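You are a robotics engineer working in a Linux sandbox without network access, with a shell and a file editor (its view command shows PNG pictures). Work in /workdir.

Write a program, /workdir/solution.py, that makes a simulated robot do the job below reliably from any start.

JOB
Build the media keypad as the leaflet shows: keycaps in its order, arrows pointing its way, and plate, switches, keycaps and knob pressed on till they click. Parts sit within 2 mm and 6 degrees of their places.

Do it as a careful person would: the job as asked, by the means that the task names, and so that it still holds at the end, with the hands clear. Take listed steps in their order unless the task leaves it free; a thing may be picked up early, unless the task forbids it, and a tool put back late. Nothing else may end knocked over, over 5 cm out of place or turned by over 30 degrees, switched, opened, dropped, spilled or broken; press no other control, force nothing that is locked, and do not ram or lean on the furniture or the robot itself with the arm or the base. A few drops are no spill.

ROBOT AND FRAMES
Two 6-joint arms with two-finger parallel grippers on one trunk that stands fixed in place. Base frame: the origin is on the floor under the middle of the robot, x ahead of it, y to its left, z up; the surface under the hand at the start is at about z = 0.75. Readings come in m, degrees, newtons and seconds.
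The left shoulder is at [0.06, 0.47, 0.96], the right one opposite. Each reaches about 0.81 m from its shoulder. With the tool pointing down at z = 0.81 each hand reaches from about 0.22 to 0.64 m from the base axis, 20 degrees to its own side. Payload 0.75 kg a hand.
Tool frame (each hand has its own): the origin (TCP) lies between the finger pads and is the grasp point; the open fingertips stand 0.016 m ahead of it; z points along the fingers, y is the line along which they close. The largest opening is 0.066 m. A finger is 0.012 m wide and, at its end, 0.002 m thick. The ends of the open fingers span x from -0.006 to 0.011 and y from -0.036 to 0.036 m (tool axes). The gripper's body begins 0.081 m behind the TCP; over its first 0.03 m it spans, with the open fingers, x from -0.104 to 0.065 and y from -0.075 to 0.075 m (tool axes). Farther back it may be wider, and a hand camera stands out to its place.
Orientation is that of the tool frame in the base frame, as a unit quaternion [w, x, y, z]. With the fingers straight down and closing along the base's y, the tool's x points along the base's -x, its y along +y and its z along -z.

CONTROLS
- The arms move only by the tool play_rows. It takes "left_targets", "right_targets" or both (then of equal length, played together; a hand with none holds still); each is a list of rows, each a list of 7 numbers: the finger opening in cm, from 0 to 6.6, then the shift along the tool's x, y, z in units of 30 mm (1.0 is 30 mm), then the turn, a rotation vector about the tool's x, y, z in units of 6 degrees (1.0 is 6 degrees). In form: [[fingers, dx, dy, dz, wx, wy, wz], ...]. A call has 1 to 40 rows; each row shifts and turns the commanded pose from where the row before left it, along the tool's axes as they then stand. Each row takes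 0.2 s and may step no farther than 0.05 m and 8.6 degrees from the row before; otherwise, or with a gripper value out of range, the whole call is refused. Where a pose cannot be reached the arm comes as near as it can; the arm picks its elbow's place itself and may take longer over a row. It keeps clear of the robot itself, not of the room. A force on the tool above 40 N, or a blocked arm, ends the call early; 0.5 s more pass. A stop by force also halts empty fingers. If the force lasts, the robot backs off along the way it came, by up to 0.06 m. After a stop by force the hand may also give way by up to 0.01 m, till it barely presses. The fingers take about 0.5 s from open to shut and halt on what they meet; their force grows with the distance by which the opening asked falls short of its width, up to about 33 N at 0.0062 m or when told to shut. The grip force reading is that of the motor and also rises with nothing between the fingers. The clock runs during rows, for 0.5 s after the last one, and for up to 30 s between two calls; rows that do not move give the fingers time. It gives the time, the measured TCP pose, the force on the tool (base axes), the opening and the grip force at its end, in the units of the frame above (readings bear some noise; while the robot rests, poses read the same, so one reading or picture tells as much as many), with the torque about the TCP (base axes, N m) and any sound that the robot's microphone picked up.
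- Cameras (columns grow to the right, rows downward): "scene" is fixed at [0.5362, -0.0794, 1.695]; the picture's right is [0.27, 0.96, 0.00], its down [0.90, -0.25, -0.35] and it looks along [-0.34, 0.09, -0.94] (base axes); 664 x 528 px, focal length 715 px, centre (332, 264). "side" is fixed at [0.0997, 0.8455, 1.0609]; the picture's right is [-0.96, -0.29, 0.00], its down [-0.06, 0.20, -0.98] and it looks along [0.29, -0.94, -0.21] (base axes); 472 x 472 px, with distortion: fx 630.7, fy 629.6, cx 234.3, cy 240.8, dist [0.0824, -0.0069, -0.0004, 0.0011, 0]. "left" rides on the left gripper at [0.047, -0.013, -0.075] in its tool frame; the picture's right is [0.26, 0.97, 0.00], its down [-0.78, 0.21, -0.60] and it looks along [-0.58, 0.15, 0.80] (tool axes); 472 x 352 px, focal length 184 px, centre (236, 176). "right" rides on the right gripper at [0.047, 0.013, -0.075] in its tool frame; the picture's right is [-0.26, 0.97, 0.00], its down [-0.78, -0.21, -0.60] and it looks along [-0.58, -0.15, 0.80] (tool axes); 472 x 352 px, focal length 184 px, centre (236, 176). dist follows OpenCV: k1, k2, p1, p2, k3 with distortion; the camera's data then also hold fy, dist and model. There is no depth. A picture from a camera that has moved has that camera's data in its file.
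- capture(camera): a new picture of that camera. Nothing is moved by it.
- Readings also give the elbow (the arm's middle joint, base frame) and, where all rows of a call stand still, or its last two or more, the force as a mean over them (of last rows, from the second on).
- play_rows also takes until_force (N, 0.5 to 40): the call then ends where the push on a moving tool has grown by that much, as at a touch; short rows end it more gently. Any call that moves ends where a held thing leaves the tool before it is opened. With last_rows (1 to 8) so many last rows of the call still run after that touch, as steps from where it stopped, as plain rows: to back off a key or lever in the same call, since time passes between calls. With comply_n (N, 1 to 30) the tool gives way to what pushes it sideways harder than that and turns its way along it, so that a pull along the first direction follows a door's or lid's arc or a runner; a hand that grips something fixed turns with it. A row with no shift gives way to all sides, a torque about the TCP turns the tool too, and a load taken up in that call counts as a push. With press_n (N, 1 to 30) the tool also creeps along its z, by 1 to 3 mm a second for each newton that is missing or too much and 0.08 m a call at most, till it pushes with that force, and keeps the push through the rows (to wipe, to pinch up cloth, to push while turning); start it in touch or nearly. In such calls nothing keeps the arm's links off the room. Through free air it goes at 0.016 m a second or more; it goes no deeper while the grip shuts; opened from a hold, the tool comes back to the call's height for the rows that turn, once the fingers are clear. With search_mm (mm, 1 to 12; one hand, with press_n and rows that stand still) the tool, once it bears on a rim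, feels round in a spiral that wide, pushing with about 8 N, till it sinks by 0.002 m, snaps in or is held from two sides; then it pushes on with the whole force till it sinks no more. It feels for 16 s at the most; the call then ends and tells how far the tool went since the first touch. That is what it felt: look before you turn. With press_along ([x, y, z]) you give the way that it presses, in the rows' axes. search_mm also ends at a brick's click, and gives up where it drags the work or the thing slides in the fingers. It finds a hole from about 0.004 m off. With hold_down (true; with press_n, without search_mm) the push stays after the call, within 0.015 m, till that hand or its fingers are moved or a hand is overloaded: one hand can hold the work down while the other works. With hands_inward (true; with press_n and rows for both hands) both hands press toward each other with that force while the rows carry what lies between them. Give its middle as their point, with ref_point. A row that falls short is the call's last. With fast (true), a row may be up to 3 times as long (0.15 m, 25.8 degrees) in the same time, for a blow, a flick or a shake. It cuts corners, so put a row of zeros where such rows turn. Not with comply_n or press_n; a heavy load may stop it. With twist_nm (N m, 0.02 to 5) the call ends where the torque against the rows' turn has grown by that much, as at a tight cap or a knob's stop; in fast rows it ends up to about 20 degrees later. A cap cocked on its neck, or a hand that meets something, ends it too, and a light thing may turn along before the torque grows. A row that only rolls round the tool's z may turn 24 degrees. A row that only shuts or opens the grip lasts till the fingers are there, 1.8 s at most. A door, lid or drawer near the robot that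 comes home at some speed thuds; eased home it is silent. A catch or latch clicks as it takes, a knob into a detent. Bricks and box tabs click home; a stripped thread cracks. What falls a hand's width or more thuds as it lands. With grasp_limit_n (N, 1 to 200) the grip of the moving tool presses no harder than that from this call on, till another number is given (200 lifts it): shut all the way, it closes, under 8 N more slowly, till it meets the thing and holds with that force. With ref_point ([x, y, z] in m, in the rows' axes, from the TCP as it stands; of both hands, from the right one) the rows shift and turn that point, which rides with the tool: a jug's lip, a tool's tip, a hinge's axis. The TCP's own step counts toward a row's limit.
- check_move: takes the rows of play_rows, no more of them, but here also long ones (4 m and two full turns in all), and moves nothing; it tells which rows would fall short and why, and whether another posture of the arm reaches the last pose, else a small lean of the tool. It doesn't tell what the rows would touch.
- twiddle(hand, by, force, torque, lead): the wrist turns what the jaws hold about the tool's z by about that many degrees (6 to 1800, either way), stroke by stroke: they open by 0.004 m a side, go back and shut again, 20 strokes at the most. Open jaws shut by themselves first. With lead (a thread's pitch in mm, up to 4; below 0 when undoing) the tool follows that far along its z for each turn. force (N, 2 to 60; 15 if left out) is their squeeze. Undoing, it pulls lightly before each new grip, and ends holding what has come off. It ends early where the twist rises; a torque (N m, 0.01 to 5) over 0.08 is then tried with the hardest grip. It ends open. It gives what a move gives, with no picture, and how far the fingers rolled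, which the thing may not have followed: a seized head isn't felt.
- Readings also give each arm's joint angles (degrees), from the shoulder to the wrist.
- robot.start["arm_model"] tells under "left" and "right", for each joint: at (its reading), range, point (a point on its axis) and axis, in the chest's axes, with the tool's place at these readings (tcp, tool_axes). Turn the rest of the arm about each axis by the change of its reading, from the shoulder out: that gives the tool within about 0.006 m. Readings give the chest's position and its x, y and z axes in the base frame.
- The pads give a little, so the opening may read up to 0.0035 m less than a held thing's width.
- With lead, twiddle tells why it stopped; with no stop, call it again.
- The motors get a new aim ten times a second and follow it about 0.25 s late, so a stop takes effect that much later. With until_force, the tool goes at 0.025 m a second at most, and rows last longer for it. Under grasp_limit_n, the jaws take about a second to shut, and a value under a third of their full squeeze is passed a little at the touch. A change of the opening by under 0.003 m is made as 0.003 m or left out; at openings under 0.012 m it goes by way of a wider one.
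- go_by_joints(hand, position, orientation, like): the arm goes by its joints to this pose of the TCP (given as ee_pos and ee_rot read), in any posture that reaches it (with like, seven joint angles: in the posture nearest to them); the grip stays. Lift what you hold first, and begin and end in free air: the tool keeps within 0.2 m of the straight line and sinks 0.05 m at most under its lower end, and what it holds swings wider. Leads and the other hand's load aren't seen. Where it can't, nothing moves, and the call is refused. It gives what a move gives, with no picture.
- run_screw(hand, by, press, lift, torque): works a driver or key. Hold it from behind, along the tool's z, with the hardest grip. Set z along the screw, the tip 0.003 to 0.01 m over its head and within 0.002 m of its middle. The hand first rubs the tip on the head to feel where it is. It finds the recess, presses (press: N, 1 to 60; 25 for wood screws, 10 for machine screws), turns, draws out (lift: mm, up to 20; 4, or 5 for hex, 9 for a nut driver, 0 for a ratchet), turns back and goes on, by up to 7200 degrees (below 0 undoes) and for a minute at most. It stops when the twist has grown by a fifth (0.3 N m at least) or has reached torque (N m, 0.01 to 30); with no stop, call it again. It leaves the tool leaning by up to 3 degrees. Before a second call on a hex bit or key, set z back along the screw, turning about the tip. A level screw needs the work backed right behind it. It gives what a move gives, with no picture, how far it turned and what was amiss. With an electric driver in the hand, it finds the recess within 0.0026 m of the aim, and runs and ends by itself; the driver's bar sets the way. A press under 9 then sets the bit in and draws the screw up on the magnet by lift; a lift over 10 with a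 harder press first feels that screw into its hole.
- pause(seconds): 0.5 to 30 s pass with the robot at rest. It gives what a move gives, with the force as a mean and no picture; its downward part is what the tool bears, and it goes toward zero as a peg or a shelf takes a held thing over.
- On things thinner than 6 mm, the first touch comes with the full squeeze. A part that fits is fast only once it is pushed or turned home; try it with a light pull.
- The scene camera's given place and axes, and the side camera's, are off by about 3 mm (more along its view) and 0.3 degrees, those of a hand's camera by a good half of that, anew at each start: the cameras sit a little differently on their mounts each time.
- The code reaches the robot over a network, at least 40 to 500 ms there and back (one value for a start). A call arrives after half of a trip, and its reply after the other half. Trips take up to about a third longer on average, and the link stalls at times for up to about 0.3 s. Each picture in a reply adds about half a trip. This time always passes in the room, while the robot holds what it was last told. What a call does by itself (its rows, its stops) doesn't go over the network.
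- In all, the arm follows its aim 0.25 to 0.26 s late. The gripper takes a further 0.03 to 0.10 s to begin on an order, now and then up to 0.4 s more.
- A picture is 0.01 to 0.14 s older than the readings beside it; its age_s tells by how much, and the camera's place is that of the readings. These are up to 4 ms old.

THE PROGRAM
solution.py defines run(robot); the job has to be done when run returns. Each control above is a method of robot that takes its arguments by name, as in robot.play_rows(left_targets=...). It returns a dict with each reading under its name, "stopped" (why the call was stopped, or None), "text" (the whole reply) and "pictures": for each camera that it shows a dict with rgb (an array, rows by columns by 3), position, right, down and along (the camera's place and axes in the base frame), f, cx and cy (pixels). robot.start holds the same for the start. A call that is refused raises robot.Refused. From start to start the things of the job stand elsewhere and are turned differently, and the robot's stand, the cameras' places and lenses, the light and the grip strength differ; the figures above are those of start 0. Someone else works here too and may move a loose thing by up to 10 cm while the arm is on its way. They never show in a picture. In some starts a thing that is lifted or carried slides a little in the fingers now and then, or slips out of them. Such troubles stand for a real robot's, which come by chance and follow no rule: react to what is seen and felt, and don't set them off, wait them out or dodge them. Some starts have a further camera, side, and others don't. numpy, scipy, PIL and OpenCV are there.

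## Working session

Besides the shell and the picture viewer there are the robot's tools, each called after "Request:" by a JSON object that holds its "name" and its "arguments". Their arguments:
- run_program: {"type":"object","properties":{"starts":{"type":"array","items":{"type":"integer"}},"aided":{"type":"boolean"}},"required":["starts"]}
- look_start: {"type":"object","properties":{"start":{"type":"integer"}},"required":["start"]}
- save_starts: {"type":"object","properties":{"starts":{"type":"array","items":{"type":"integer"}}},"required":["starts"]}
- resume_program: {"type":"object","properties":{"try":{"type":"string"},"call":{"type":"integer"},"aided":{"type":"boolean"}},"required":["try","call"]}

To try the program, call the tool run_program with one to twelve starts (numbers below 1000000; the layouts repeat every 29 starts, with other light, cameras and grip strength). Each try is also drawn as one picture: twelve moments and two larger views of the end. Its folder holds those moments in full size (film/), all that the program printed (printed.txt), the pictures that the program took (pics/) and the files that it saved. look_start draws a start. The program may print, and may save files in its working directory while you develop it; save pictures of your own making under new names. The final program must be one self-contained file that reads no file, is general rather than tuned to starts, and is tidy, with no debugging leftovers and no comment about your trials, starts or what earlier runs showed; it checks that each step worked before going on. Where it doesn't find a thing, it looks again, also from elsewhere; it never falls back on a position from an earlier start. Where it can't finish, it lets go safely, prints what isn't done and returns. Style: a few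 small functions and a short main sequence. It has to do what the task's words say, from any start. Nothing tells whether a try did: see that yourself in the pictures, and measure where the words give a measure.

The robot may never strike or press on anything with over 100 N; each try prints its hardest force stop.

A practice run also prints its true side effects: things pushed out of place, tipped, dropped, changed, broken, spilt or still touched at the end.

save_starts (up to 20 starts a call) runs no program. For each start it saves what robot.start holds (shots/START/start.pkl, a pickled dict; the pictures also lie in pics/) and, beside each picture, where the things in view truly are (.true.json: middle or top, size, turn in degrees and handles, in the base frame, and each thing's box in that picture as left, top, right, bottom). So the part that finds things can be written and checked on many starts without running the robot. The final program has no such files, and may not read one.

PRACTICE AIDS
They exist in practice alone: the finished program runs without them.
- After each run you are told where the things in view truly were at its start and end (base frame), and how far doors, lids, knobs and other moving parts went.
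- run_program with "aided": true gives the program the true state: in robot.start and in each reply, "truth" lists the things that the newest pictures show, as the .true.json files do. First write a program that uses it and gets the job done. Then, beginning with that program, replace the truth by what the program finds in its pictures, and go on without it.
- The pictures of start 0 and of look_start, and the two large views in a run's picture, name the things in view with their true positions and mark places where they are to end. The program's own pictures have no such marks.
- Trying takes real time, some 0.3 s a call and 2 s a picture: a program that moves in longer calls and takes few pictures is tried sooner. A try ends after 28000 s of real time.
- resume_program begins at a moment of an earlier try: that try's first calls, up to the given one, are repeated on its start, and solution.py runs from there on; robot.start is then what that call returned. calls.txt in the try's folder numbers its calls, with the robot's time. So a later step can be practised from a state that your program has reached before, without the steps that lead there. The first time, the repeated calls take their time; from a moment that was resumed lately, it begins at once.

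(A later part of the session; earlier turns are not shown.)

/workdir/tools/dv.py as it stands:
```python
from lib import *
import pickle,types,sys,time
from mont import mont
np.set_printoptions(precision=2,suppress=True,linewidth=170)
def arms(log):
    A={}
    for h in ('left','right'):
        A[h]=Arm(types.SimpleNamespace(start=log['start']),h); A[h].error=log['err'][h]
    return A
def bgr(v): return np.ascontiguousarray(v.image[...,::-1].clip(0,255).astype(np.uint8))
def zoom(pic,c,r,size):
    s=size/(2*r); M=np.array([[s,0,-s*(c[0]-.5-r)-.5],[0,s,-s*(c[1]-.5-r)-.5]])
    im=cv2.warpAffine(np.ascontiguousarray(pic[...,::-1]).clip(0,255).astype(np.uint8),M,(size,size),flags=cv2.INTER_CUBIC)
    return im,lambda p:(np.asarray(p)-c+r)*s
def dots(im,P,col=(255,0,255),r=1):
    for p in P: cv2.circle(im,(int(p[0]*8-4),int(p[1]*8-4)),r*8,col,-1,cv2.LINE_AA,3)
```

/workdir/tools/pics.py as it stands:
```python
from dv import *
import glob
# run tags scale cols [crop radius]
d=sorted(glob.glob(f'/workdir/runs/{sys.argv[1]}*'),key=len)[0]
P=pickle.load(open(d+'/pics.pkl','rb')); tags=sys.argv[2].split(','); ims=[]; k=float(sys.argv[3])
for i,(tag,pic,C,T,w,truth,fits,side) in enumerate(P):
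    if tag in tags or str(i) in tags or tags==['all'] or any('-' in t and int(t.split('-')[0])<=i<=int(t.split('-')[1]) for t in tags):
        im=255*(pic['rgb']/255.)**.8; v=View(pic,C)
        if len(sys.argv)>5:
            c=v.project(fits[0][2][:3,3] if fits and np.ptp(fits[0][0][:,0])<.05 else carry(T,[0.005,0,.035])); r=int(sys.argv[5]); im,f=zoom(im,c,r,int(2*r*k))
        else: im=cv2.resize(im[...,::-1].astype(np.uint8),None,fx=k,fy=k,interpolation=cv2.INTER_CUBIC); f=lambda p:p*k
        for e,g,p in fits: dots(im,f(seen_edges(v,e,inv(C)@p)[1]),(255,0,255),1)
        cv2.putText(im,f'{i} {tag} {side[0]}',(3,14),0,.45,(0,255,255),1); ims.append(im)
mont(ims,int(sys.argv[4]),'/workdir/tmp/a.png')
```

View /workdir/tmp/a.png

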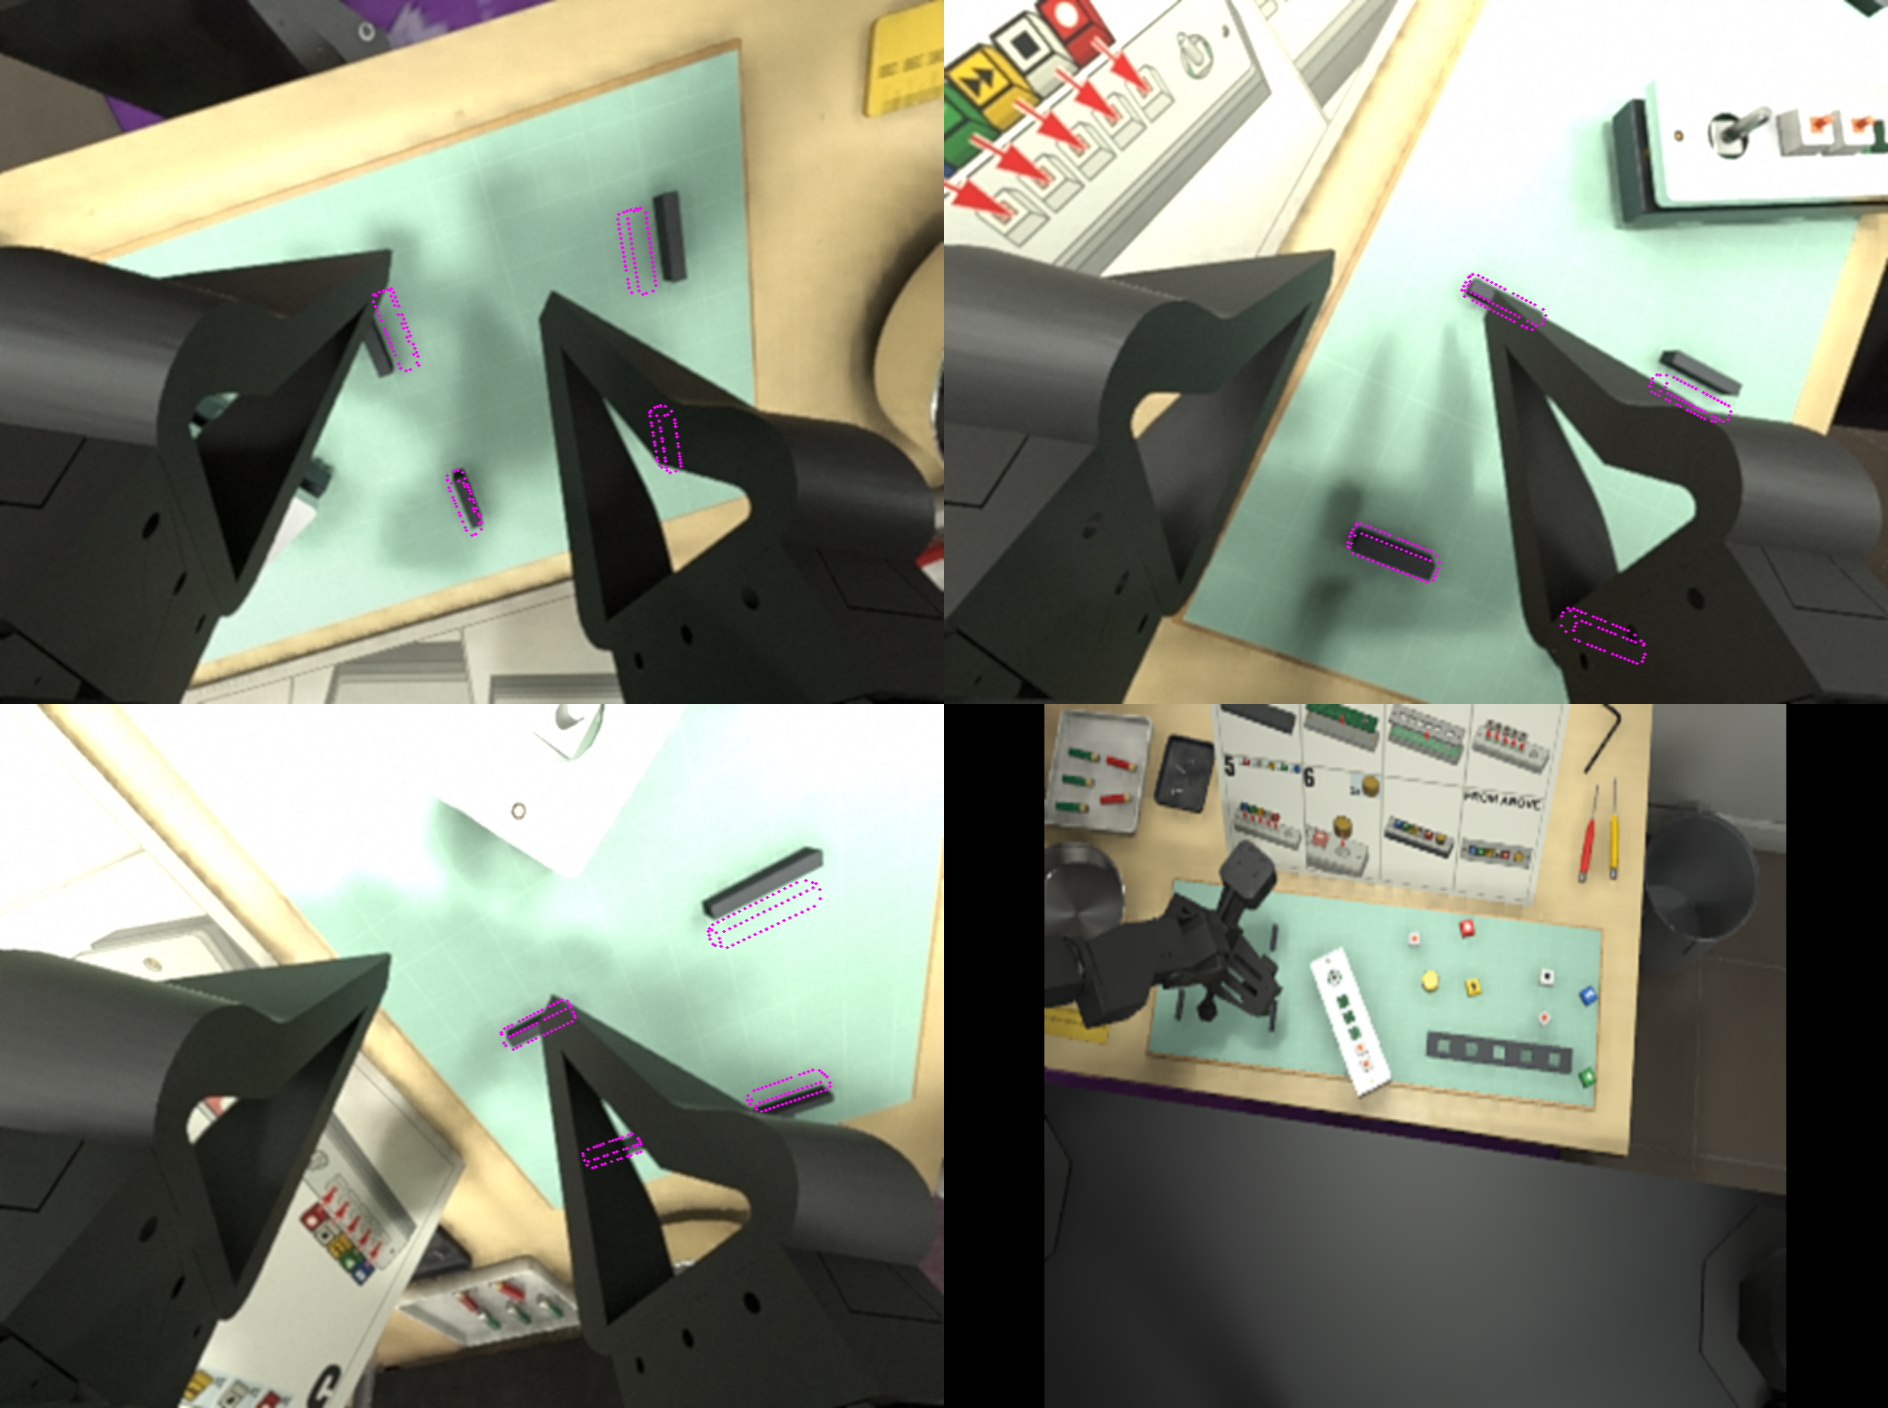

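```bash
cd /workdir && awk '/> insert #942/{f=1} f{print; n++} n>75{exit}' runs/031_start1/out.txt | grep -v "^ *> lower" | cut -c1-130 | head -60; cat tools/t_held.py
```

```text
  > insert #942 t1357  blue keycap -54.100
   measure_held pic248 q0.50 [0.3 -0.3 -0.4 -0.3 -1.9 -0.1]
   insert pic248 q0.25 [-0.4 0.6 0.4 -0.2 0.1 0.2]
    settle 5 [-0.1 -0.5 -0.6 -0.2 -0.0 -0.0]
    slide [-0.2 -1.0 -4.9 0.1 0.1 0.2] F [ 0.2 -1.1 15. ]
    slide [-0.4 -1.1 -7.3 0.4 0.0 -0.3] F [ 2.2 -2.  13.9]
   < lower 6.358
   measure_held pic249 q0.51 [0.2 -0.1 0.3 -0.1 -6.2 0.2]
   insert pic249 q0.25 [-0.1 -0.1 0.6 -0.0 0.3 -0.0]
    settle 3 [-0.0 -0.1 0.5 0.2 -0.1 -0.0]
    slide [-0.6 -0.5 -3.9 0.2 0.2 0.4] F [-6.   8.9  9.8]
    slide [-0.9 -1.2 -6.8 0.4 -0.2 0.1] F [-2.5  4.8 17.4]
   < lower 5.927
   measure_held pic250 q0.53 [-0.3 -0.0 -0.3 -0.1 -2.3 -0.1]
   insert pic250 q0.38 [-0.1 0.1 0.5 0.0 0.2 -0.2]
    settle 3 [0.3 -0.3 -0.7 0.2 0.3 0.3]
    slide [-0.1 -1.1 -2.7 0.4 -0.1 0.4] F [-4.9  7.2  8.3]
    slide [-0.8 -1.2 -6.1 0.4 -0.0 -0.4] F [ 0.6 -4.  13.9]
   < lower 5.133
   measure_held pic251 q0.51 [0.1 0.2 -0.1 -0.2 -2.8 -0.4]
   insert pic251 q0.39 [0.1 -0.0 -0.1 0.1 0.2 -0.1]
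    settle 5 [-0.7 0.8 -0.2 -0.2 -0.1 0.3]
    slide [-1.0 0.5 -3.0 -0.3 -0.2 -0.3] F [-2.9  4.  10.7]
    slide [-1.8 0.0 -6.4 -0.1 -0.2 0.1] F [-1.   1.  14.1]
   < lower 5.613
   measure_held pic252 q0.55 [-0.3 -0.0 -0.3 0.5 -1.0 0.4]
   insert pic252 q0.41 [-0.1 0.4 0.4 0.1 -0.2 0.1]
    settle 1 [0.5 -0.4 0.2 0.1 0.3 0.1]
    slide [-1.0 -0.3 -2.3 -0.1 -0.3 0.3] F [ 1.8 -2.5 10. ]
    slide [-1.8 -0.3 -5.5 0.0 0.0 -0.6] F [ 0.1 -3.3 14. ]
   < lower 4.739
   measure_held pic253 q0.54 [-0.2 -0.0 -0.1 0.1 0.5 0.1]
   insert pic253 q0.40 [-0.2 -0.4 -1.0 0.2 -0.3 0.1]
    settle 2 [0.3 0.4 -0.6 -0.4 -0.2 0.1]
    slide [1.0 0.7 -2.0 -0.5 0.1 -0.0] F [-1.9 -0.2 10.1]
    slide [0.2 0.3 -5.3 -0.1 -0.0 -0.1] F [-1.2 -1.7 15.4]
   < lower 4.162
   measure_held pic254 q0.55 [-0.0 0.0 -0.1 -0.0 -0.3 0.1]
   insert pic254 q0.39 [0.3 -0.2 0.5 -0.0 0.1 -0.2]
    settle 5 [0.3 0.6 1.6 0.0 -0.0 -0.0]
    slide [0.9 -0.4 -1.3 0.0 -0.0 -0.0] F [-4.6  7.3  7.3]
    slide [0.1 -0.6 -4.7 0.1 -0.2 -0.0] F [-5.1  3.3 12.5]
   < lower 3.537
   measure_held pic255 q0.56 [-0.2 0.0 -0.1 -0.0 0.8 -0.0]
   insert pic255 q0.40 [-0.0 0.2 -0.0 0.1 -0.1 0.1]
    settle 4 [-0.3 -0.1 0.5 0.0 -0.1 -0.1]
    slide [0.1 -0.2 -0.8 -0.0 -0.0 -0.1] F [-1.6  0.8  7.6]
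    slide [-1.0 -1.0 -4.2 0.1 0.0 -0.1] F [-0.7  0.5 10.7]
   < lower 3.314
   measure_held pic256 q0.54 [0.0 -0.0 -0.0 0.0 -0.2 0.0]
   insert pic256 q0.37 [-0.2 0.0 0.6 -0.1 0.1 -0.1]
    settle 1 [-0.3 0.2 0.2 0.1 0.0 -0.1]
    slide [-0.4 -0.1 -1.5 0.1 0.2 -0.1] F [-5.5  8.4  5.4]
    slide [-1.4 -1.1 -5.1 0.4 -0.2 -0.2] F [ 1.1 -0.7 12.7]
   < lower 4.300
   measure_held pic257 q0.54 [-0.1 0.0 -0.1 -0.0 0.5 0.1]
   insert pic257 q0.40 [0.4 0.8 0.5 -0.0 0.0 -0.0]
    settle 2 [-0.3 0.2 0.8 -0.1 -0.1 0.1]
    slide [-0.0 0.9 0.3 -0.3 0.0 -0.1] F [-0.1  1.2  5. ]
    slide [-0.9 0.4 -2.9 -0.1 -0.1 0.1] F [-1.5  2.4  8.7]
from dv import *
import glob
for run in sys.argv[1:]:
  for d in sorted(glob.glob(f'/workdir/runs/{run}*')):
    print(d); P=pickle.load(open(d+'/pics.pkl','rb'))
    for i,(tag,pic,C,T,w,truth,fits,side) in enumerate(P):
        if tag=='insert' and len(fits)==2 and truth:
            kind=next(k for k in KINDS if k.edges.shape==fits[0][0].shape and np.allclose(k.edges,fits[0][0]))
            p,pl=fits[0][2],fits[1][2]; c=centre(kind,p)
            tp=[t for t in truth if t['name']=='switch plate']; ts=[t for t in truth if t['size'][0]<.05 and t['name'].split()[-1]==kind.name.split()[-1]]
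            if not tp or not ts: continue
            t=min(ts,key=lambda t:np.linalg.norm(t['centre']-c)); off=tp[0]['centre']-carry(pl,[0,0,.0025])
            e=rotate(inv(T),t['centre']-off-c)/MM
            pk=next((P[j] for j in range(i-1,0,-1) if P[j][0]=='pick_up' and P[j][4]>.027),None); tk=min([t for t in pk[5] if t['size'][0]<.05],key=lambda t:gap(t['centre'],pk[6][0][2][:3,3]))
            print(i,kind.name[:6],'tilt true',t['tilt'],'est %.1f'%(tilt_of(p)/DEG),'true-est(tool)',e.round(1),'tip in part',(carry(inv(p),carry(T,FINGERTIP))/MM).round(1),'w %.1f'%(w/MM),'plate off',(off/MM).round(1))
```

```bash
cd /workdir && awk '/> pick_up #2115/{f=1} /> fit_small #2111/{f=1} f{print; n++} n>110{exit}' runs/031_start1/out.txt | grep -v "^ *> lower" | cut -c1-130
```

```text
 > fit_small #2111 t3035  knob 52
  > inspect #2111 t3035  Thing(None [361. -18. 767.])
   pic642 knob 0.59 T0 | knob 0.57 T0 | knob 0.46 T179 | knob 0.44 T179 | knob 0.43 T0
  < Thing(knob [360. -19. 769.] T0) True
  > choose_grasp #2115 t3040  Thing(knob [360. -19. 769.] T0)
  < choose_grasp left [2.5 2.5 21.0 -68.9 166.3 0.0] True
  > pick_up #2115 t3040  left Thing(knob [360. -19. 769.] T0)
   pick_up pic643 q0.41 [-0.1 -0.4 -0.0 0.4 -0.0 -0.1]
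   settle 2 [-0.5 0.2 -1.4 0.0 0.0 -0.2]
   slide [-0.6 -0.9 2.6 0.2 0.0 0.0] F [-8.9 15.4  2.6]
   settle 2 [-0.8 -0.5 3.1 0.1 -0.1 0.0]
   width 0.0206
   measure_held pic644 q0.48 [0.4 1.0 -1.7 0.4 -0.3 0.0]
  > insert #2128 t3054  knob 52
   measure_held pic645 q0.50 [-0.2 0.0 -0.8 -3.4 3.6 -0.0]
   insert pic645 q0.53 [1.4 0.5 -0.1 0.1 -0.3 0.7]
    settle 4 [-0.4 0.1 0.6 0.0 0.0 0.3]
    slide [-0.1 1.0 0.3 -0.5 0.1 0.1] F [ 0.6 -0.4  3.7]
    slide [-0.6 2.3 -10.4 -1.0 -0.0 0.2] F [-3.8  3.8 15.6]
   < lower 9.360
   push 14 [1.0 -1.6 1.6 0.1 0.4 0.4] F [ 3.4 -4.6  8.1]
   push 20 [1.1 -1.6 1.8 0.2 0.5 0.7] F [ 3.  -4.5 13.1]
   push 26 [1.1 -1.7 2.0 0.3 0.8 0.8] F [ 0.5 -0.9 18.5]
   push 32 [1.1 -2.0 2.7 0.3 1.1 1.2] F [-2.  -0.8 21.3]
   push 0 [-0.9 -2.4 2.3 0.4 -0.2 0.3] F [-0.4 -1.9 -3.5]
   measure_held pic646 q0.37 [1.3 1.9 -1.2 3.9 -4.2 -0.1]
   insert pic646 q0.54 [-1.3 -0.3 0.9 -0.0 0.3 -0.1]
    settle 3 [0.2 -0.5 -0.2 0.1 -0.0 0.2]
    slide [0.2 0.3 0.2 -0.4 0.1 -0.2] F [ 1.3 -1.2  3.4]
    slide [-0.9 0.5 -2.0 -0.2 -0.0 0.1] F [-3.4  3.2  7.9]
   < lower 1.041
   push 14 [0.1 0.6 0.1 -0.2 -0.2 -0.0] F [ 1.7 -3.3 10.6]
   push 20 [0.0 0.5 0.1 -0.2 -0.2 -0.1] F [ 3.5 -3.5 16.1]
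   push 26 [0.0 0.5 0.2 -0.2 -0.2 -0.1] F [ 3.6 -3.7 20.1]
   push 32 [-0.0 0.4 0.3 -0.4 -0.3 -0.3] F [ 1.1 -0.5 24.3]
   push 0 [0.4 0.1 -1.4 0.0 -0.1 -0.1] F [-4.1  5.5  0.8]
   measure_held pic647 q0.50 [0.3 -0.2 1.1 3.9 -4.6 -0.2]
   insert pic647 q0.53 [1.0 0.2 0.4 0.1 -0.1 -0.1]
    settle 4 [0.2 -0.5 -0.1 0.3 0.1 -0.1]
    slide [0.4 -0.5 0.6 0.2 0.2 0.2] F [ 0.7 -1.2  3.6]
    slide [1.8 0.2 -7.1 -0.1 0.2 -0.3] F [-2.8  4.3 18.1]
   < lower 6.288
   push 14 [-4.1 -2.5 4.4 0.6 -1.3 -0.9] F [ 1.2 -0.8  4.4]
   push 20 [-4.2 -2.5 4.9 0.5 -1.4 -1.1] F [2.2 0.9 8.5]
   push 26 [-3.6 -1.0 6.2 0.2 -2.2 -2.0] F [ 7.4 -6.  13.9]
   push 32 [-3.6 -1.0 6.4 0.1 -2.4 -2.3] F [ 6.2 -4.9 16.9]
   push 0 [-3.2 -1.8 5.0 0.7 -0.3 -0.1] F [-0.4 -0.5 -5. ]
   measure_held pic648 q0.42 [-0.3 0.3 -0.0 -0.4 2.2 -0.2]
   insert pic648 q0.57 [-0.8 0.1 -0.4 -0.1 0.2 0.2]
    settle 5 [0.2 1.5 -1.5 -0.5 0.1 0.4]
    slide [-0.5 -1.8 2.0 0.3 -0.1 -0.1] F [ 0.6 -0.2  2.9]
    slide [0.8 -1.2 -8.0 0.2 0.0 -0.2] F [-6.1  9.1 17.3]
   < lower 7.080
   push 14 [-0.0 -0.1 -0.1 0.0 -0.4 -0.5] F [ 2.5 -1.2 12.4]
   push 20 [0.0 -0.2 0.0 -0.2 -0.9 -1.3] F [ 1.3  2.6 17.1]
   push 26 [-0.1 -0.3 0.1 -0.1 -1.3 -1.7] F [ 4.2 -0.1 21. ]
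   push 32 [-0.1 -0.3 0.3 -0.1 -1.8 -2.1] F [ 3.8 -0.2 26.2]
   push 0 [0.1 -0.1 0.0 -0.2 0.0 -0.4] F [ 1.6 -1.2 -0.6]
   measure_held pic649 q0.46 [0.0 -0.4 0.8 -0.5 0.5 0.1]
   insert pic649 q0.58 [-0.1 -0.6 0.1 -0.3 0.0 0.2]
    settle 4 [-0.5 -0.3 -0.5 0.1 -0.2 -0.1]
    slide [0.3 -3.7 3.0 0.7 0.2 -0.1] F [-1.1  3.3  3.7]
    slide [-0.4 1.4 -0.5 0.6 -0.2 -0.4] F [-6.4  9.8  3.6]
   < lower -0.538
   push 14 [-0.0 -0.0 0.1 0.0 -0.4 -0.4] F [ 0.6  0.6 10.1]
   push 20 [0.0 -0.1 0.3 -0.1 -0.8 -0.7] F [ 2.6  0.4 13.4]
   push 26 [-0.1 -1.5 2.6 0.3 -1.1 -1.4] F [ 0.   2.6 17.1]
   push 32 [-0.1 -1.3 2.7 0.3 -1.3 -1.4] F [ 1.5  1.6 24.5]
   push 0 [-0.4 -1.1 2.2 0.3 -0.2 -0.2] F [-0.7  2.5 -1.5]
   measure_held pic650 q0.43 [-0.1 0.4 -0.3 -1.3 1.4 -0.1]
   insert pic650 q0.56 [0.0 0.5 0.2 -0.1 -0.2 -0.0]
    settle 5 [-0.4 2.2 -1.7 -0.3 -0.1 0.0]
    slide [0.7 -2.0 1.2 0.4 0.3 -0.4] F [-0.1  1.5  3.4]
    slide [0.9 -1.6 -7.6 0.3 -0.0 0.0] F [-4.8  5.1 16.9]
   < lower 6.612
   push 14 [-0.1 -0.1 -0.1 0.0 -0.1 -0.2] F [ 3.1 -3.8 11.2]
   push 20 [-0.1 -0.2 -0.1 -0.0 -0.4 -0.5] F [ 0.1  3.5 16.2]
   push 26 [-0.0 -0.1 0.0 0.1 -0.6 -0.7] F [ 2.  -0.1 21.7]
   push 32 [-0.1 -0.3 0.5 -0.0 -0.7 -0.9] F [ 4.5 -2.1 23.5]
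   push 0 [-0.9 -0.5 0.4 0.2 0.1 0.0] F [ 0.7  1.7 -0.3]
   measure_held pic651 q0.47 [0.1 -0.4 0.5 0.2 -0.0 -0.1]
   insert pic651 q0.53 [-0.3 -0.4 0.1 -0.0 0.0 -0.1]
    settle 2 [-0.4 -0.1 -0.5 0.0 0.2 0.2]
    slide [-0.2 -0.3 0.9 0.2 -0.1 -0.1] F [-2.   0.7  3.3]
    slide [0.6 0.6 -6.6 0.0 0.1 0.0] F [-1.2  2.  13.7]
   < lower 5.653
   push 14 [-1.8 -1.9 6.7 0.6 -0.4 -0.3] F [ 2.4 -2.4  3.2]
   push 20 [-2.0 -2.1 7.1 0.7 -0.6 -0.6] F [ 2.5 -1.6  5.6]
   push 26 [-2.2 -2.0 8.9 0.6 -0.8 -0.7] F [ 4.2 -5.   8.2]
   push 32 [-2.2 -1.9 9.2 0.6 -1.0 -1.1] F [ 7.5 -8.6 16.3]
   push 0 [-1.4 -1.7 5.9 1.0 -0.2 0.0] F [-0.6 -0.4 -5.9]
   measure_held pic652 q0.47 [-0.2 -0.3 1.1 -1.5 1.1 -0.0]
   insert pic652 q0.54 [0.8 0.5 0.2 -0.1 -0.2 0.1]
    settle 4 [-0.3 -0.1 -0.6 0.1 -0.1 -0.1]
    slide [-0.3 -1.2 0.3 0.1 0.0 -0.1] F [ 0.5 -0.5  3.1]
    slide [0.1 -0.4 -7.9 -0.2 -0.0 -0.1] F [-7.   8.3 17.4]
   < lower 6.946
   push 14 [-0.1 -0.3 -0.1 0.2 -0.2 -0.1] F [-1.1  1.1  9.9]
   push 20 [-0.1 -0.3 0.0 0.0 -0.1 -0.1] F [ 0.9 -0.1 16.9]
   push 26 [-0.1 -0.3 0.1 -0.1 -0.4 -0.5] F [ 3.2 -3.  20.4]
   push 32 [0.1 -1.2 5.2 0.3 -0.5 -0.7] F [ 1.7 -1.9 17.8]
   push 0 [0.9 -3.7 7.0 1.0 -0.2 -0.2] F [ 1.8 -2.2 -6.2]
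   measure_held pic653 q0.18 [-2.6 -3.6 0.3 -0.8 0.7 -0.1]
```

```bash
cd /workdir/tools && python3 t_held.py 031_start1 2>&1 | awk '/031_start16/{exit} {print}' | cut -c1-150; python3 pics.py 031_start1 246-251,258,645,646,647,648,650 2.6 4 75
```

```text
/workdir/runs/031_start1
20 switch tilt true 1 est 0.3 true-est(tool) [-0.4  0.3 -0.6] tip in part [ 0.2 -0.9  4.8] w 14.5 plate off [ 0.9 -4.4  0.3]
33 switch tilt true 3 est 2.0 true-est(tool) [0.4 0.3 1. ] tip in part [ 0.1 -0.7  7.9] w 13.3 plate off [ 1.7 -4.   0.4]
64 switch tilt true 4 est 1.8 true-est(tool) [-6.4  0.3 -0.5] tip in part [-0.3  0.2  7.8] w 13.3 plate off [-3.9 -7.8 -0.1]
120 switch tilt true 4 est 1.8 true-est(tool) [-6.   1.1 -0.1] tip in part [-1.3  0.1  5.8] w 14.5 plate off [-4.  -8.1 -0. ]
231 switch tilt true 3 est 1.6 true-est(tool) [-5.9  0.7  0.3] tip in part [ 0.2 -0.1  6.1] w 13.9 plate off [-3.7 -7.9  0.3]
248 blue k tilt true 3 est 2.8 true-est(tool) [-6.1 -0.6 -0.5] tip in part [0.5 0.5 0.5] w 17.0 plate off [-4.3 -7.7 -0. ]
263 blue k tilt true 2 est 0.2 true-est(tool) [ 0.7 -0.5 -0.5] tip in part [-1.2 -0.3  3. ] w 17.0 plate off [ 1.4 -3.9 -0.3]
272 green  tilt true 2 est 1.3 true-est(tool) [ 1.   0.5 -1.1] tip in part [ 0.1 -0.5  2.8] w 17.0 plate off [ 1.6 -4.8  0.4]
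283 yellow tilt true 0 est 2.2 true-est(tool) [-0.  -0.1  0.8] tip in part [ 0.6 -0.3  1.9] w 17.0 plate off [ 0.8 -5.1  0.9]
626 white  tilt true 4 est 1.0 true-est(tool) [-0.2 -0.1 -2.2] tip in part [-0.4  0.3  2.8] w 17.0 plate off [ 0.8 -4.1 -0.3]
640 red ke tilt true 1 est 3.6 true-est(tool) [ 0.9  0.1 -0.7] tip in part [-0.4  0.6  5. ] w 17.0 plate off [ 1.4 -4.5  0. ]
645 knob tilt true 1 est 4.6 true-est(tool) [ 1.7 -1.4 -2. ] tip in part [ 0.5 -0.3  3.2] w 20.6 plate off [ 0.5 -4.7  0.1]
667 knob tilt true 176 est 2.7 true-est(tool) [ 0.4  0.2 -2.2] tip in part [0.3 1.1 7.3] w 19.6 plate off [ 0.8 -3.6 -0.2]
684 knob tilt true 178 est 5.3 true-est(tool) [-0.4  1.2  0.2] tip in part [1.4 0.  5.7] w 20.7 plate off [ 0.7 -3.2  0.2]
```

View /workdir/tmp/a.png

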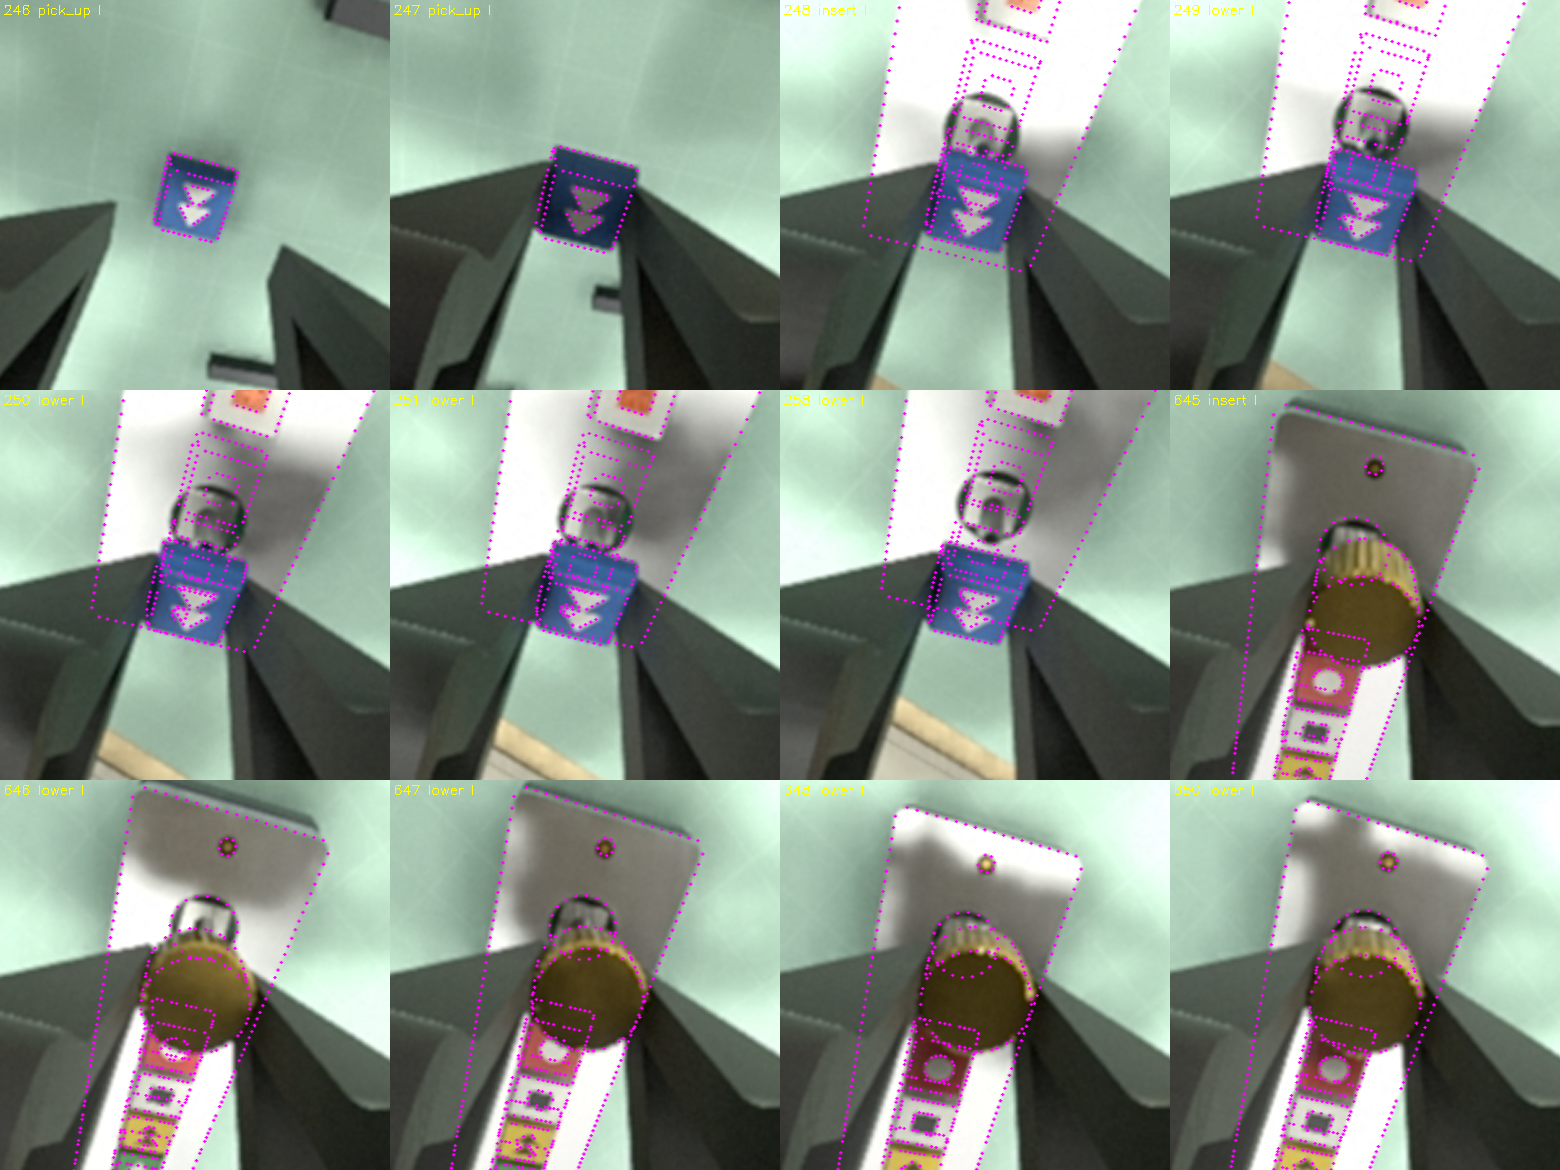

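```bash
cd /workdir && for s in 1 4 7 16 19 21; do echo == $s; grep -B7 -E "left the tool|TROUBLE.*hand as" runs/031_start$s/out.txt | grep -E "> (pick_up|insert|set_down|move_big|measure_big)|!!|TROUBLE|width|< lower" | cut -c1-120 | tail -22; done
```

```text
== 1
  > pick_up #1936 t2816  left Thing(white keycap [338.  16. 766.] T0)
   width 0.0151
   !! 1947 [] stopped in row 2 (left hand): the held thing left the tool; the commanded pose is now the measured one [1.
   TROUBLE the white keycap is not in the left hand as it should be
   < lower 6.742
   TROUBLE the knob is not in the left hand as it should be
== 4
  > move_big #65 t74  plate circuit board 3.500
   > measure_big #65 t74  circuit board
   > measure_big #67 t75  plate
   width 0.0454
   !! 78 [] stopped in row 1 (left hand): the held thing left the tool; the commanded pose is now the measured one [-1.6
   TROUBLE the plate is not in the left hand as it should be
== 7
  > move_big #63 t108  plate circuit board 3.500
   > measure_big #63 t108  circuit board
   > measure_big #65 t109  plate
   width 0.0454
   !! 73 [] stopped in row 4 (left hand): the held thing left the tool; the commanded pose is now the measured one [-2.2
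   TROUBLE the left hand was stopped on its way: stopped in row 4 (left hand): the held thing left the tool; the command
  > pick_up #1281 t2010  left Thing(switch [365. 147. 768.] T0)
   !! 1291 [] stopped in row 1 (left hand): the force on the tool passed its limit at 40 N (the readings are from after 
   width 0.0
   TROUBLE the switch is not in the left hand as it should be
  > pick_up #1753 t2781  left Thing(white keycap [397. 318. 769.] T98)
   width 0.0
   TROUBLE the white keycap is not in the left hand as it should be
  > pick_up #2265 t3696  left Thing(white keycap [367. 154. 769.] T97)
   !! 2266 ["left hand out of reach, approached as far as the arm can: row 18 (row 18: the arm would meet the robot's bo
   width 0.0
   TROUBLE the white keycap is not in the left hand as it should be
== 16
== 19
  > pick_up #317 t461  left Thing(switch [377.   0. 768.] T0)
   width 0.0
   TROUBLE the switch is not in the left hand as it should be
  > pick_up #455 t697  left Thing(switch [375.  -2. 768.] T0)
   width 0.0026
   TROUBLE the switch is not in the left hand as it should be
  > pick_up #476 t732  left Thing(switch [349. 415. 769.] T73)
   width 0.0
   TROUBLE the switch is not in the left hand as it should be
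  > pick_up #496 t768  left Thing(switch [350. 415. 769.] T73)
   width 0.0
   TROUBLE the switch is not in the left hand as it should be
== 21
  > pick_up #672 t1087  left Thing(white keycap [388. 266. 769.] T97)
   width 0.0
   TROUBLE the white keycap is not in the left hand as it should be
```

```bash
cd /workdir/tools && grep -E "pic6[5-9][0-9] knob" ../runs/031_start1/out.txt; python3 pics.py 031_start1 654-657,661-666,679-683,695-696 3.5 6 45
```

```text
   pic656 knob 0.79 T90 | knob 0.79 T90 | knob 0.57 T0 | knob 0.54 T0 | yellow 0.54 T179
   pic662 knob 0.52 T0 | knob 0.50 T0 | knob 0.44 T179 | knob 0.43 T179 | knob 0.30 T0
   pic663 knob 0.70 T0 | knob 0.70 T0 | knob 0.64 T179 | knob 0.64 T179 | knob 0.52 T1
   pic664 knob 0.76 T0 | knob 0.74 T0 | knob 0.61 T179 | knob 0.60 T179 | knob 0.58 T0
   pic679 knob 0.67 T0 | knob 0.65 T179 | knob 0.65 T0 | knob 0.63 T179 | knob 0.49 T1
   pic680 knob 0.81 T0 | knob 0.77 T0 | knob 0.77 T179 | knob 0.76 T179 | knob 0.62 T1
   pic681 knob 0.86 T0 | knob 0.85 T0 | knob 0.85 T179 | knob 0.82 T179 | knob 0.69 T1
   pic696 knob 0.60 T89 | knob 0.59 T89 | yellow 0.41 T0 | yellow 0.41 T0 | yellow 0.38 T97
```

View /workdir/tmp/a.png

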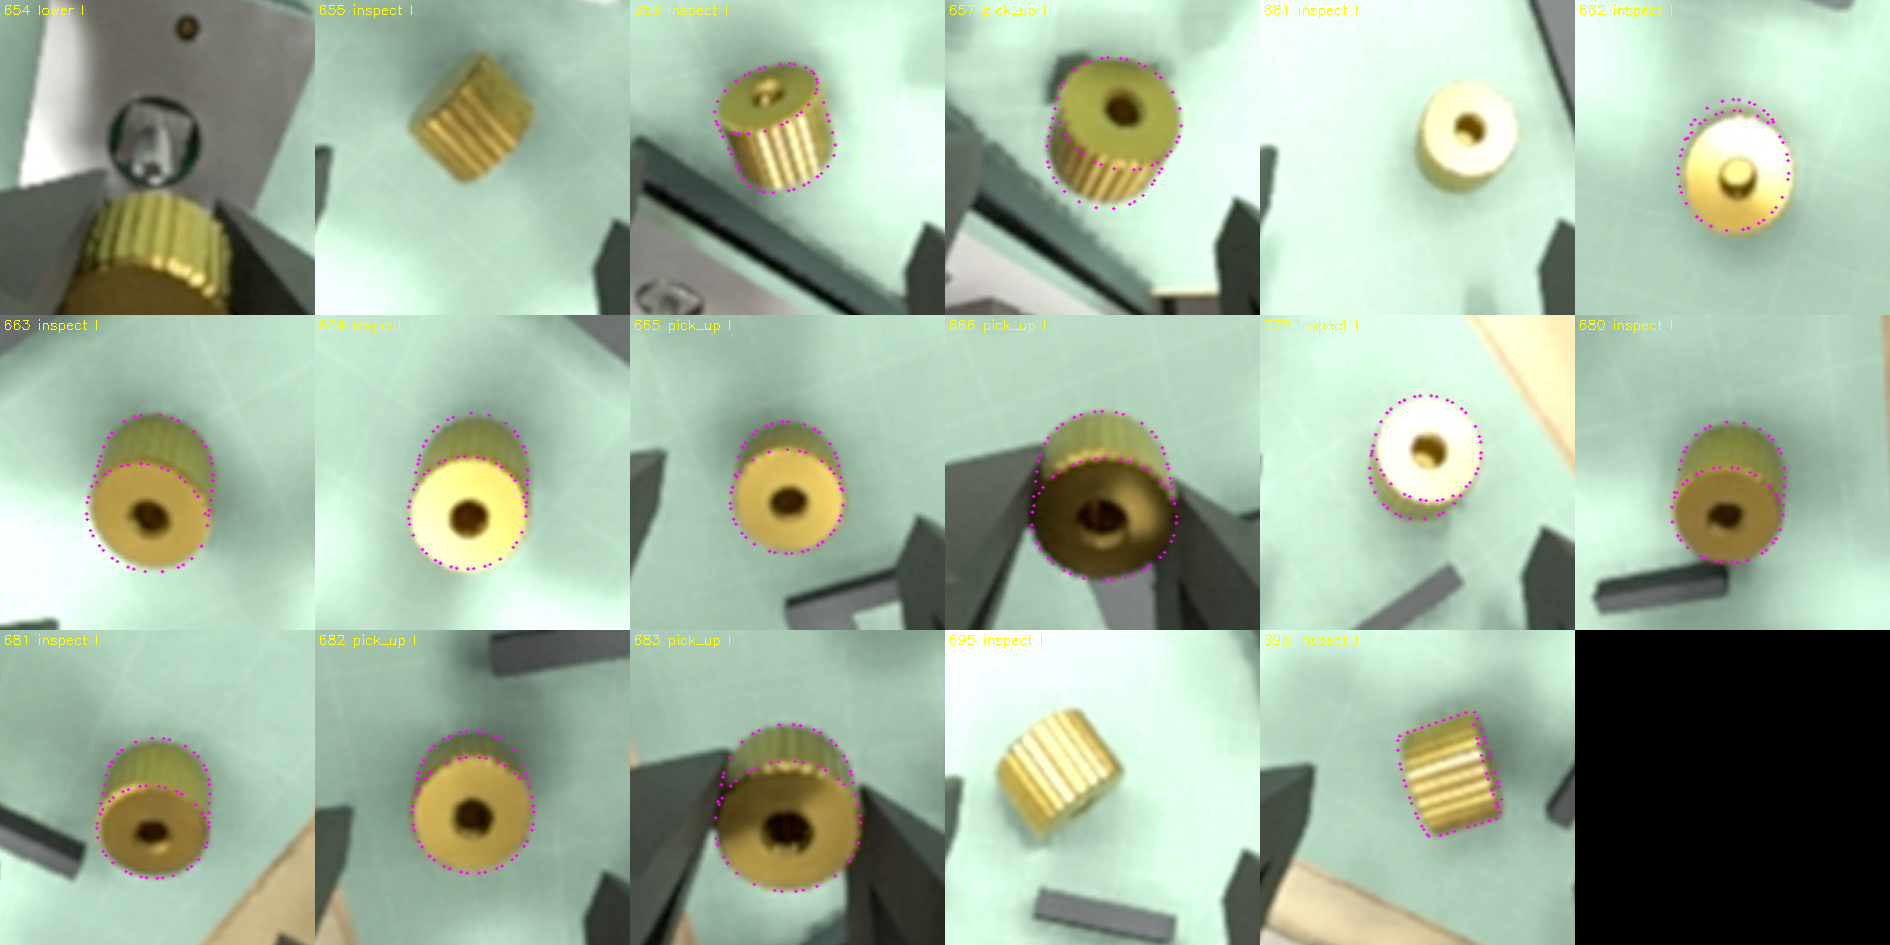

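```bash
cd /workdir && grep -B9 -A9 "pick_up #317" runs/031_start19/out.txt | cut -c1-140;  grep -B5 -A8 -E "pick_up #(455|476)" runs/031_start19/out.txt | cut -c1-140; grep -B12 -A8 "pick_up #1281" runs/031_start7/out.txt | cut -c1-250
```

```text
   measure_held pic39 q0.52 [-0.2 0.5 0.7 0.7 0.3 -0.1]
  > set_down #305 t432  right
   settle 2 [-0.2 -0.5 0.3 -0.0 0.0 0.0]
   slide [-0.1 -0.3 0.3 0.2 0.1 -0.1] F [1.  2.8 5.8]
  > inspect #312 t446  Thing(switch [377.   1. 769.])
   pic41 switch 0.88 T0 | switch 0.88 T0 | switch 0.73 T2 | switch 0.73 T2 | switch 0.72 T2
  < Thing(switch [377.   0. 768.] T0) True
  > choose_grasp #317 t461  Thing(switch [377.   0. 768.] T0)
  < choose_grasp left [0.0 3.5 23.0 -127.3 127.3 0.0] True
  > pick_up #317 t461  left Thing(switch [377.   0. 768.] T0)
   pick_up pic42 q0.47 [1.0 1.0 0.0 0.1 -0.1 -0.3]
   settle 3 [0.9 -0.5 0.3 0.1 0.0 0.2]
   slide [-0.6 0.9 5.0 -0.2 -0.0 -0.1] F [ 2.1 -1.7  3.3]
   settle 2 [-3.4 2.0 5.6 0.1 -0.3 0.2]
   width 0.0
   TROUBLE the switch is not in the left hand as it should be
 > recover #329 t476 
  > survey #332 t481 
 > fit_small #334 t485  switch -35.050
  > inspect #450 t684  Thing(switch [377.   1. 769.])
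   pic68 switch 0.87 T0 | switch 0.87 T0 | switch 0.71 T1 | switch 0.70 T1 | switch 0.70 T1
  < Thing(switch [375.  -2. 768.] T0) True
  > choose_grasp #455 t697  Thing(switch [375.  -2. 768.] T0)
  < choose_grasp left [-3.5 0.0 23.0 -180.0 0.0 0.0] True
  > pick_up #455 t697  left Thing(switch [375.  -2. 768.] T0)
   pick_up pic69 q0.64 [0.2 1.3 0.0 -0.0 -0.1 0.4]
   settle 4 [-0.5 -0.8 0.8 0.1 -0.0 -0.1]
   slide [-0.6 -1.7 1.5 0.3 -0.3 -0.1] F [-10.   14.2   2.7]
   settle 1 [0.9 0.4 -0.5 0.0 0.1 -0.1]
   width 0.0026
   TROUBLE the switch is not in the left hand as it should be
 > recover #467 t715 
  > survey #470 t720 
--
  > inspect #472 t725  Thing(None [351. 414. 767.])
   pic71 switch 0.28 T73 | switch 0.25 T73 | white  0.16 T98 | white  0.14 T98 | white  0.13 T125
  < Thing(switch [349. 415. 769.] T73) True
  > choose_grasp #476 t732  Thing(switch [349. 415. 769.] T73)
  < choose_grasp left [-12.0 0.0 14.1 166.3 -0.0 68.9] False
  > pick_up #476 t732  left Thing(switch [349. 415. 769.] T73)
   pick_up pic72 q0.25 [0.7 2.5 2.2 0.4 0.0 -0.2]
   settle 2 [0.2 0.4 -0.5 -0.2 0.0 0.3]
   slide [1.6 1.6 -3.6 -0.5 0.2 0.0] F [-2.2  5.5 15.6]
   settle 2 [1.6 1.8 -3.6 -0.5 0.1 0.0]
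   width 0.0
   TROUBLE the switch is not in the left hand as it should be
 > recover #487 t752 
  > survey #490 t757 
    slide [0.6 -0.3 0.4 0.2 0.0 -0.1] F [ 4.9 -5.4  3.5]
    slide [0.2 -0.8 -3.5 0.2 0.0 0.3] F [-12.8  14.3   4.5]
   < lower 2.482
   !! 1274 ['heard: snap'] None [5.6, -4.7, 9.2]
   push 14 [0.3 0.2 1.1 -0.0 -0.0 -0.0] F [ 5.6 -4.7  9.2]
   push 0 [0.3 0.3 1.0 -0.0 -0.0 -0.0] F [ 1.7 -1.6 -3.3]
 > fit_small #1277 t2005  switch 22.100
  > inspect #1277 t2005  Thing(None [365. 148. 767.])
   pic193 switch 0.67 T0 | switch 0.66 T1 | switch 0.66 T1 | switch 0.66 T0 | switch 0.65 T0
  < Thing(switch [365. 147. 768.] T0) True
  > choose_grasp #1281 t2010  Thing(switch [365. 147. 768.] T0)
  < choose_grasp left [0.0 3.5 23.0 -127.3 127.3 0.0] True
  > pick_up #1281 t2010  left Thing(switch [365. 147. 768.] T0)
   pick_up pic194 q0.50 [-0.3 0.8 0.0 0.2 -0.1 0.8]
   settle 1 [0.3 0.2 -0.3 0.1 0.0 0.1]
   slide [1.7 2.6 1.2 -0.5 0.2 -0.1] F [-5.2  6.2  3. ]
   settle 2 [-1.8 -1.8 -5.0 0.5 -0.5 0.2]
   !! 1291 [] stopped in row 1 (left hand): the force on the tool passed its limit at 40 N (the readings are from after the stop); the commanded pose is now the measured one [-4.1, 3.3, 1.5]
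   width 0.0
   TROUBLE the switch is not in the left hand as it should be
 > recover #1291 t2025 
```

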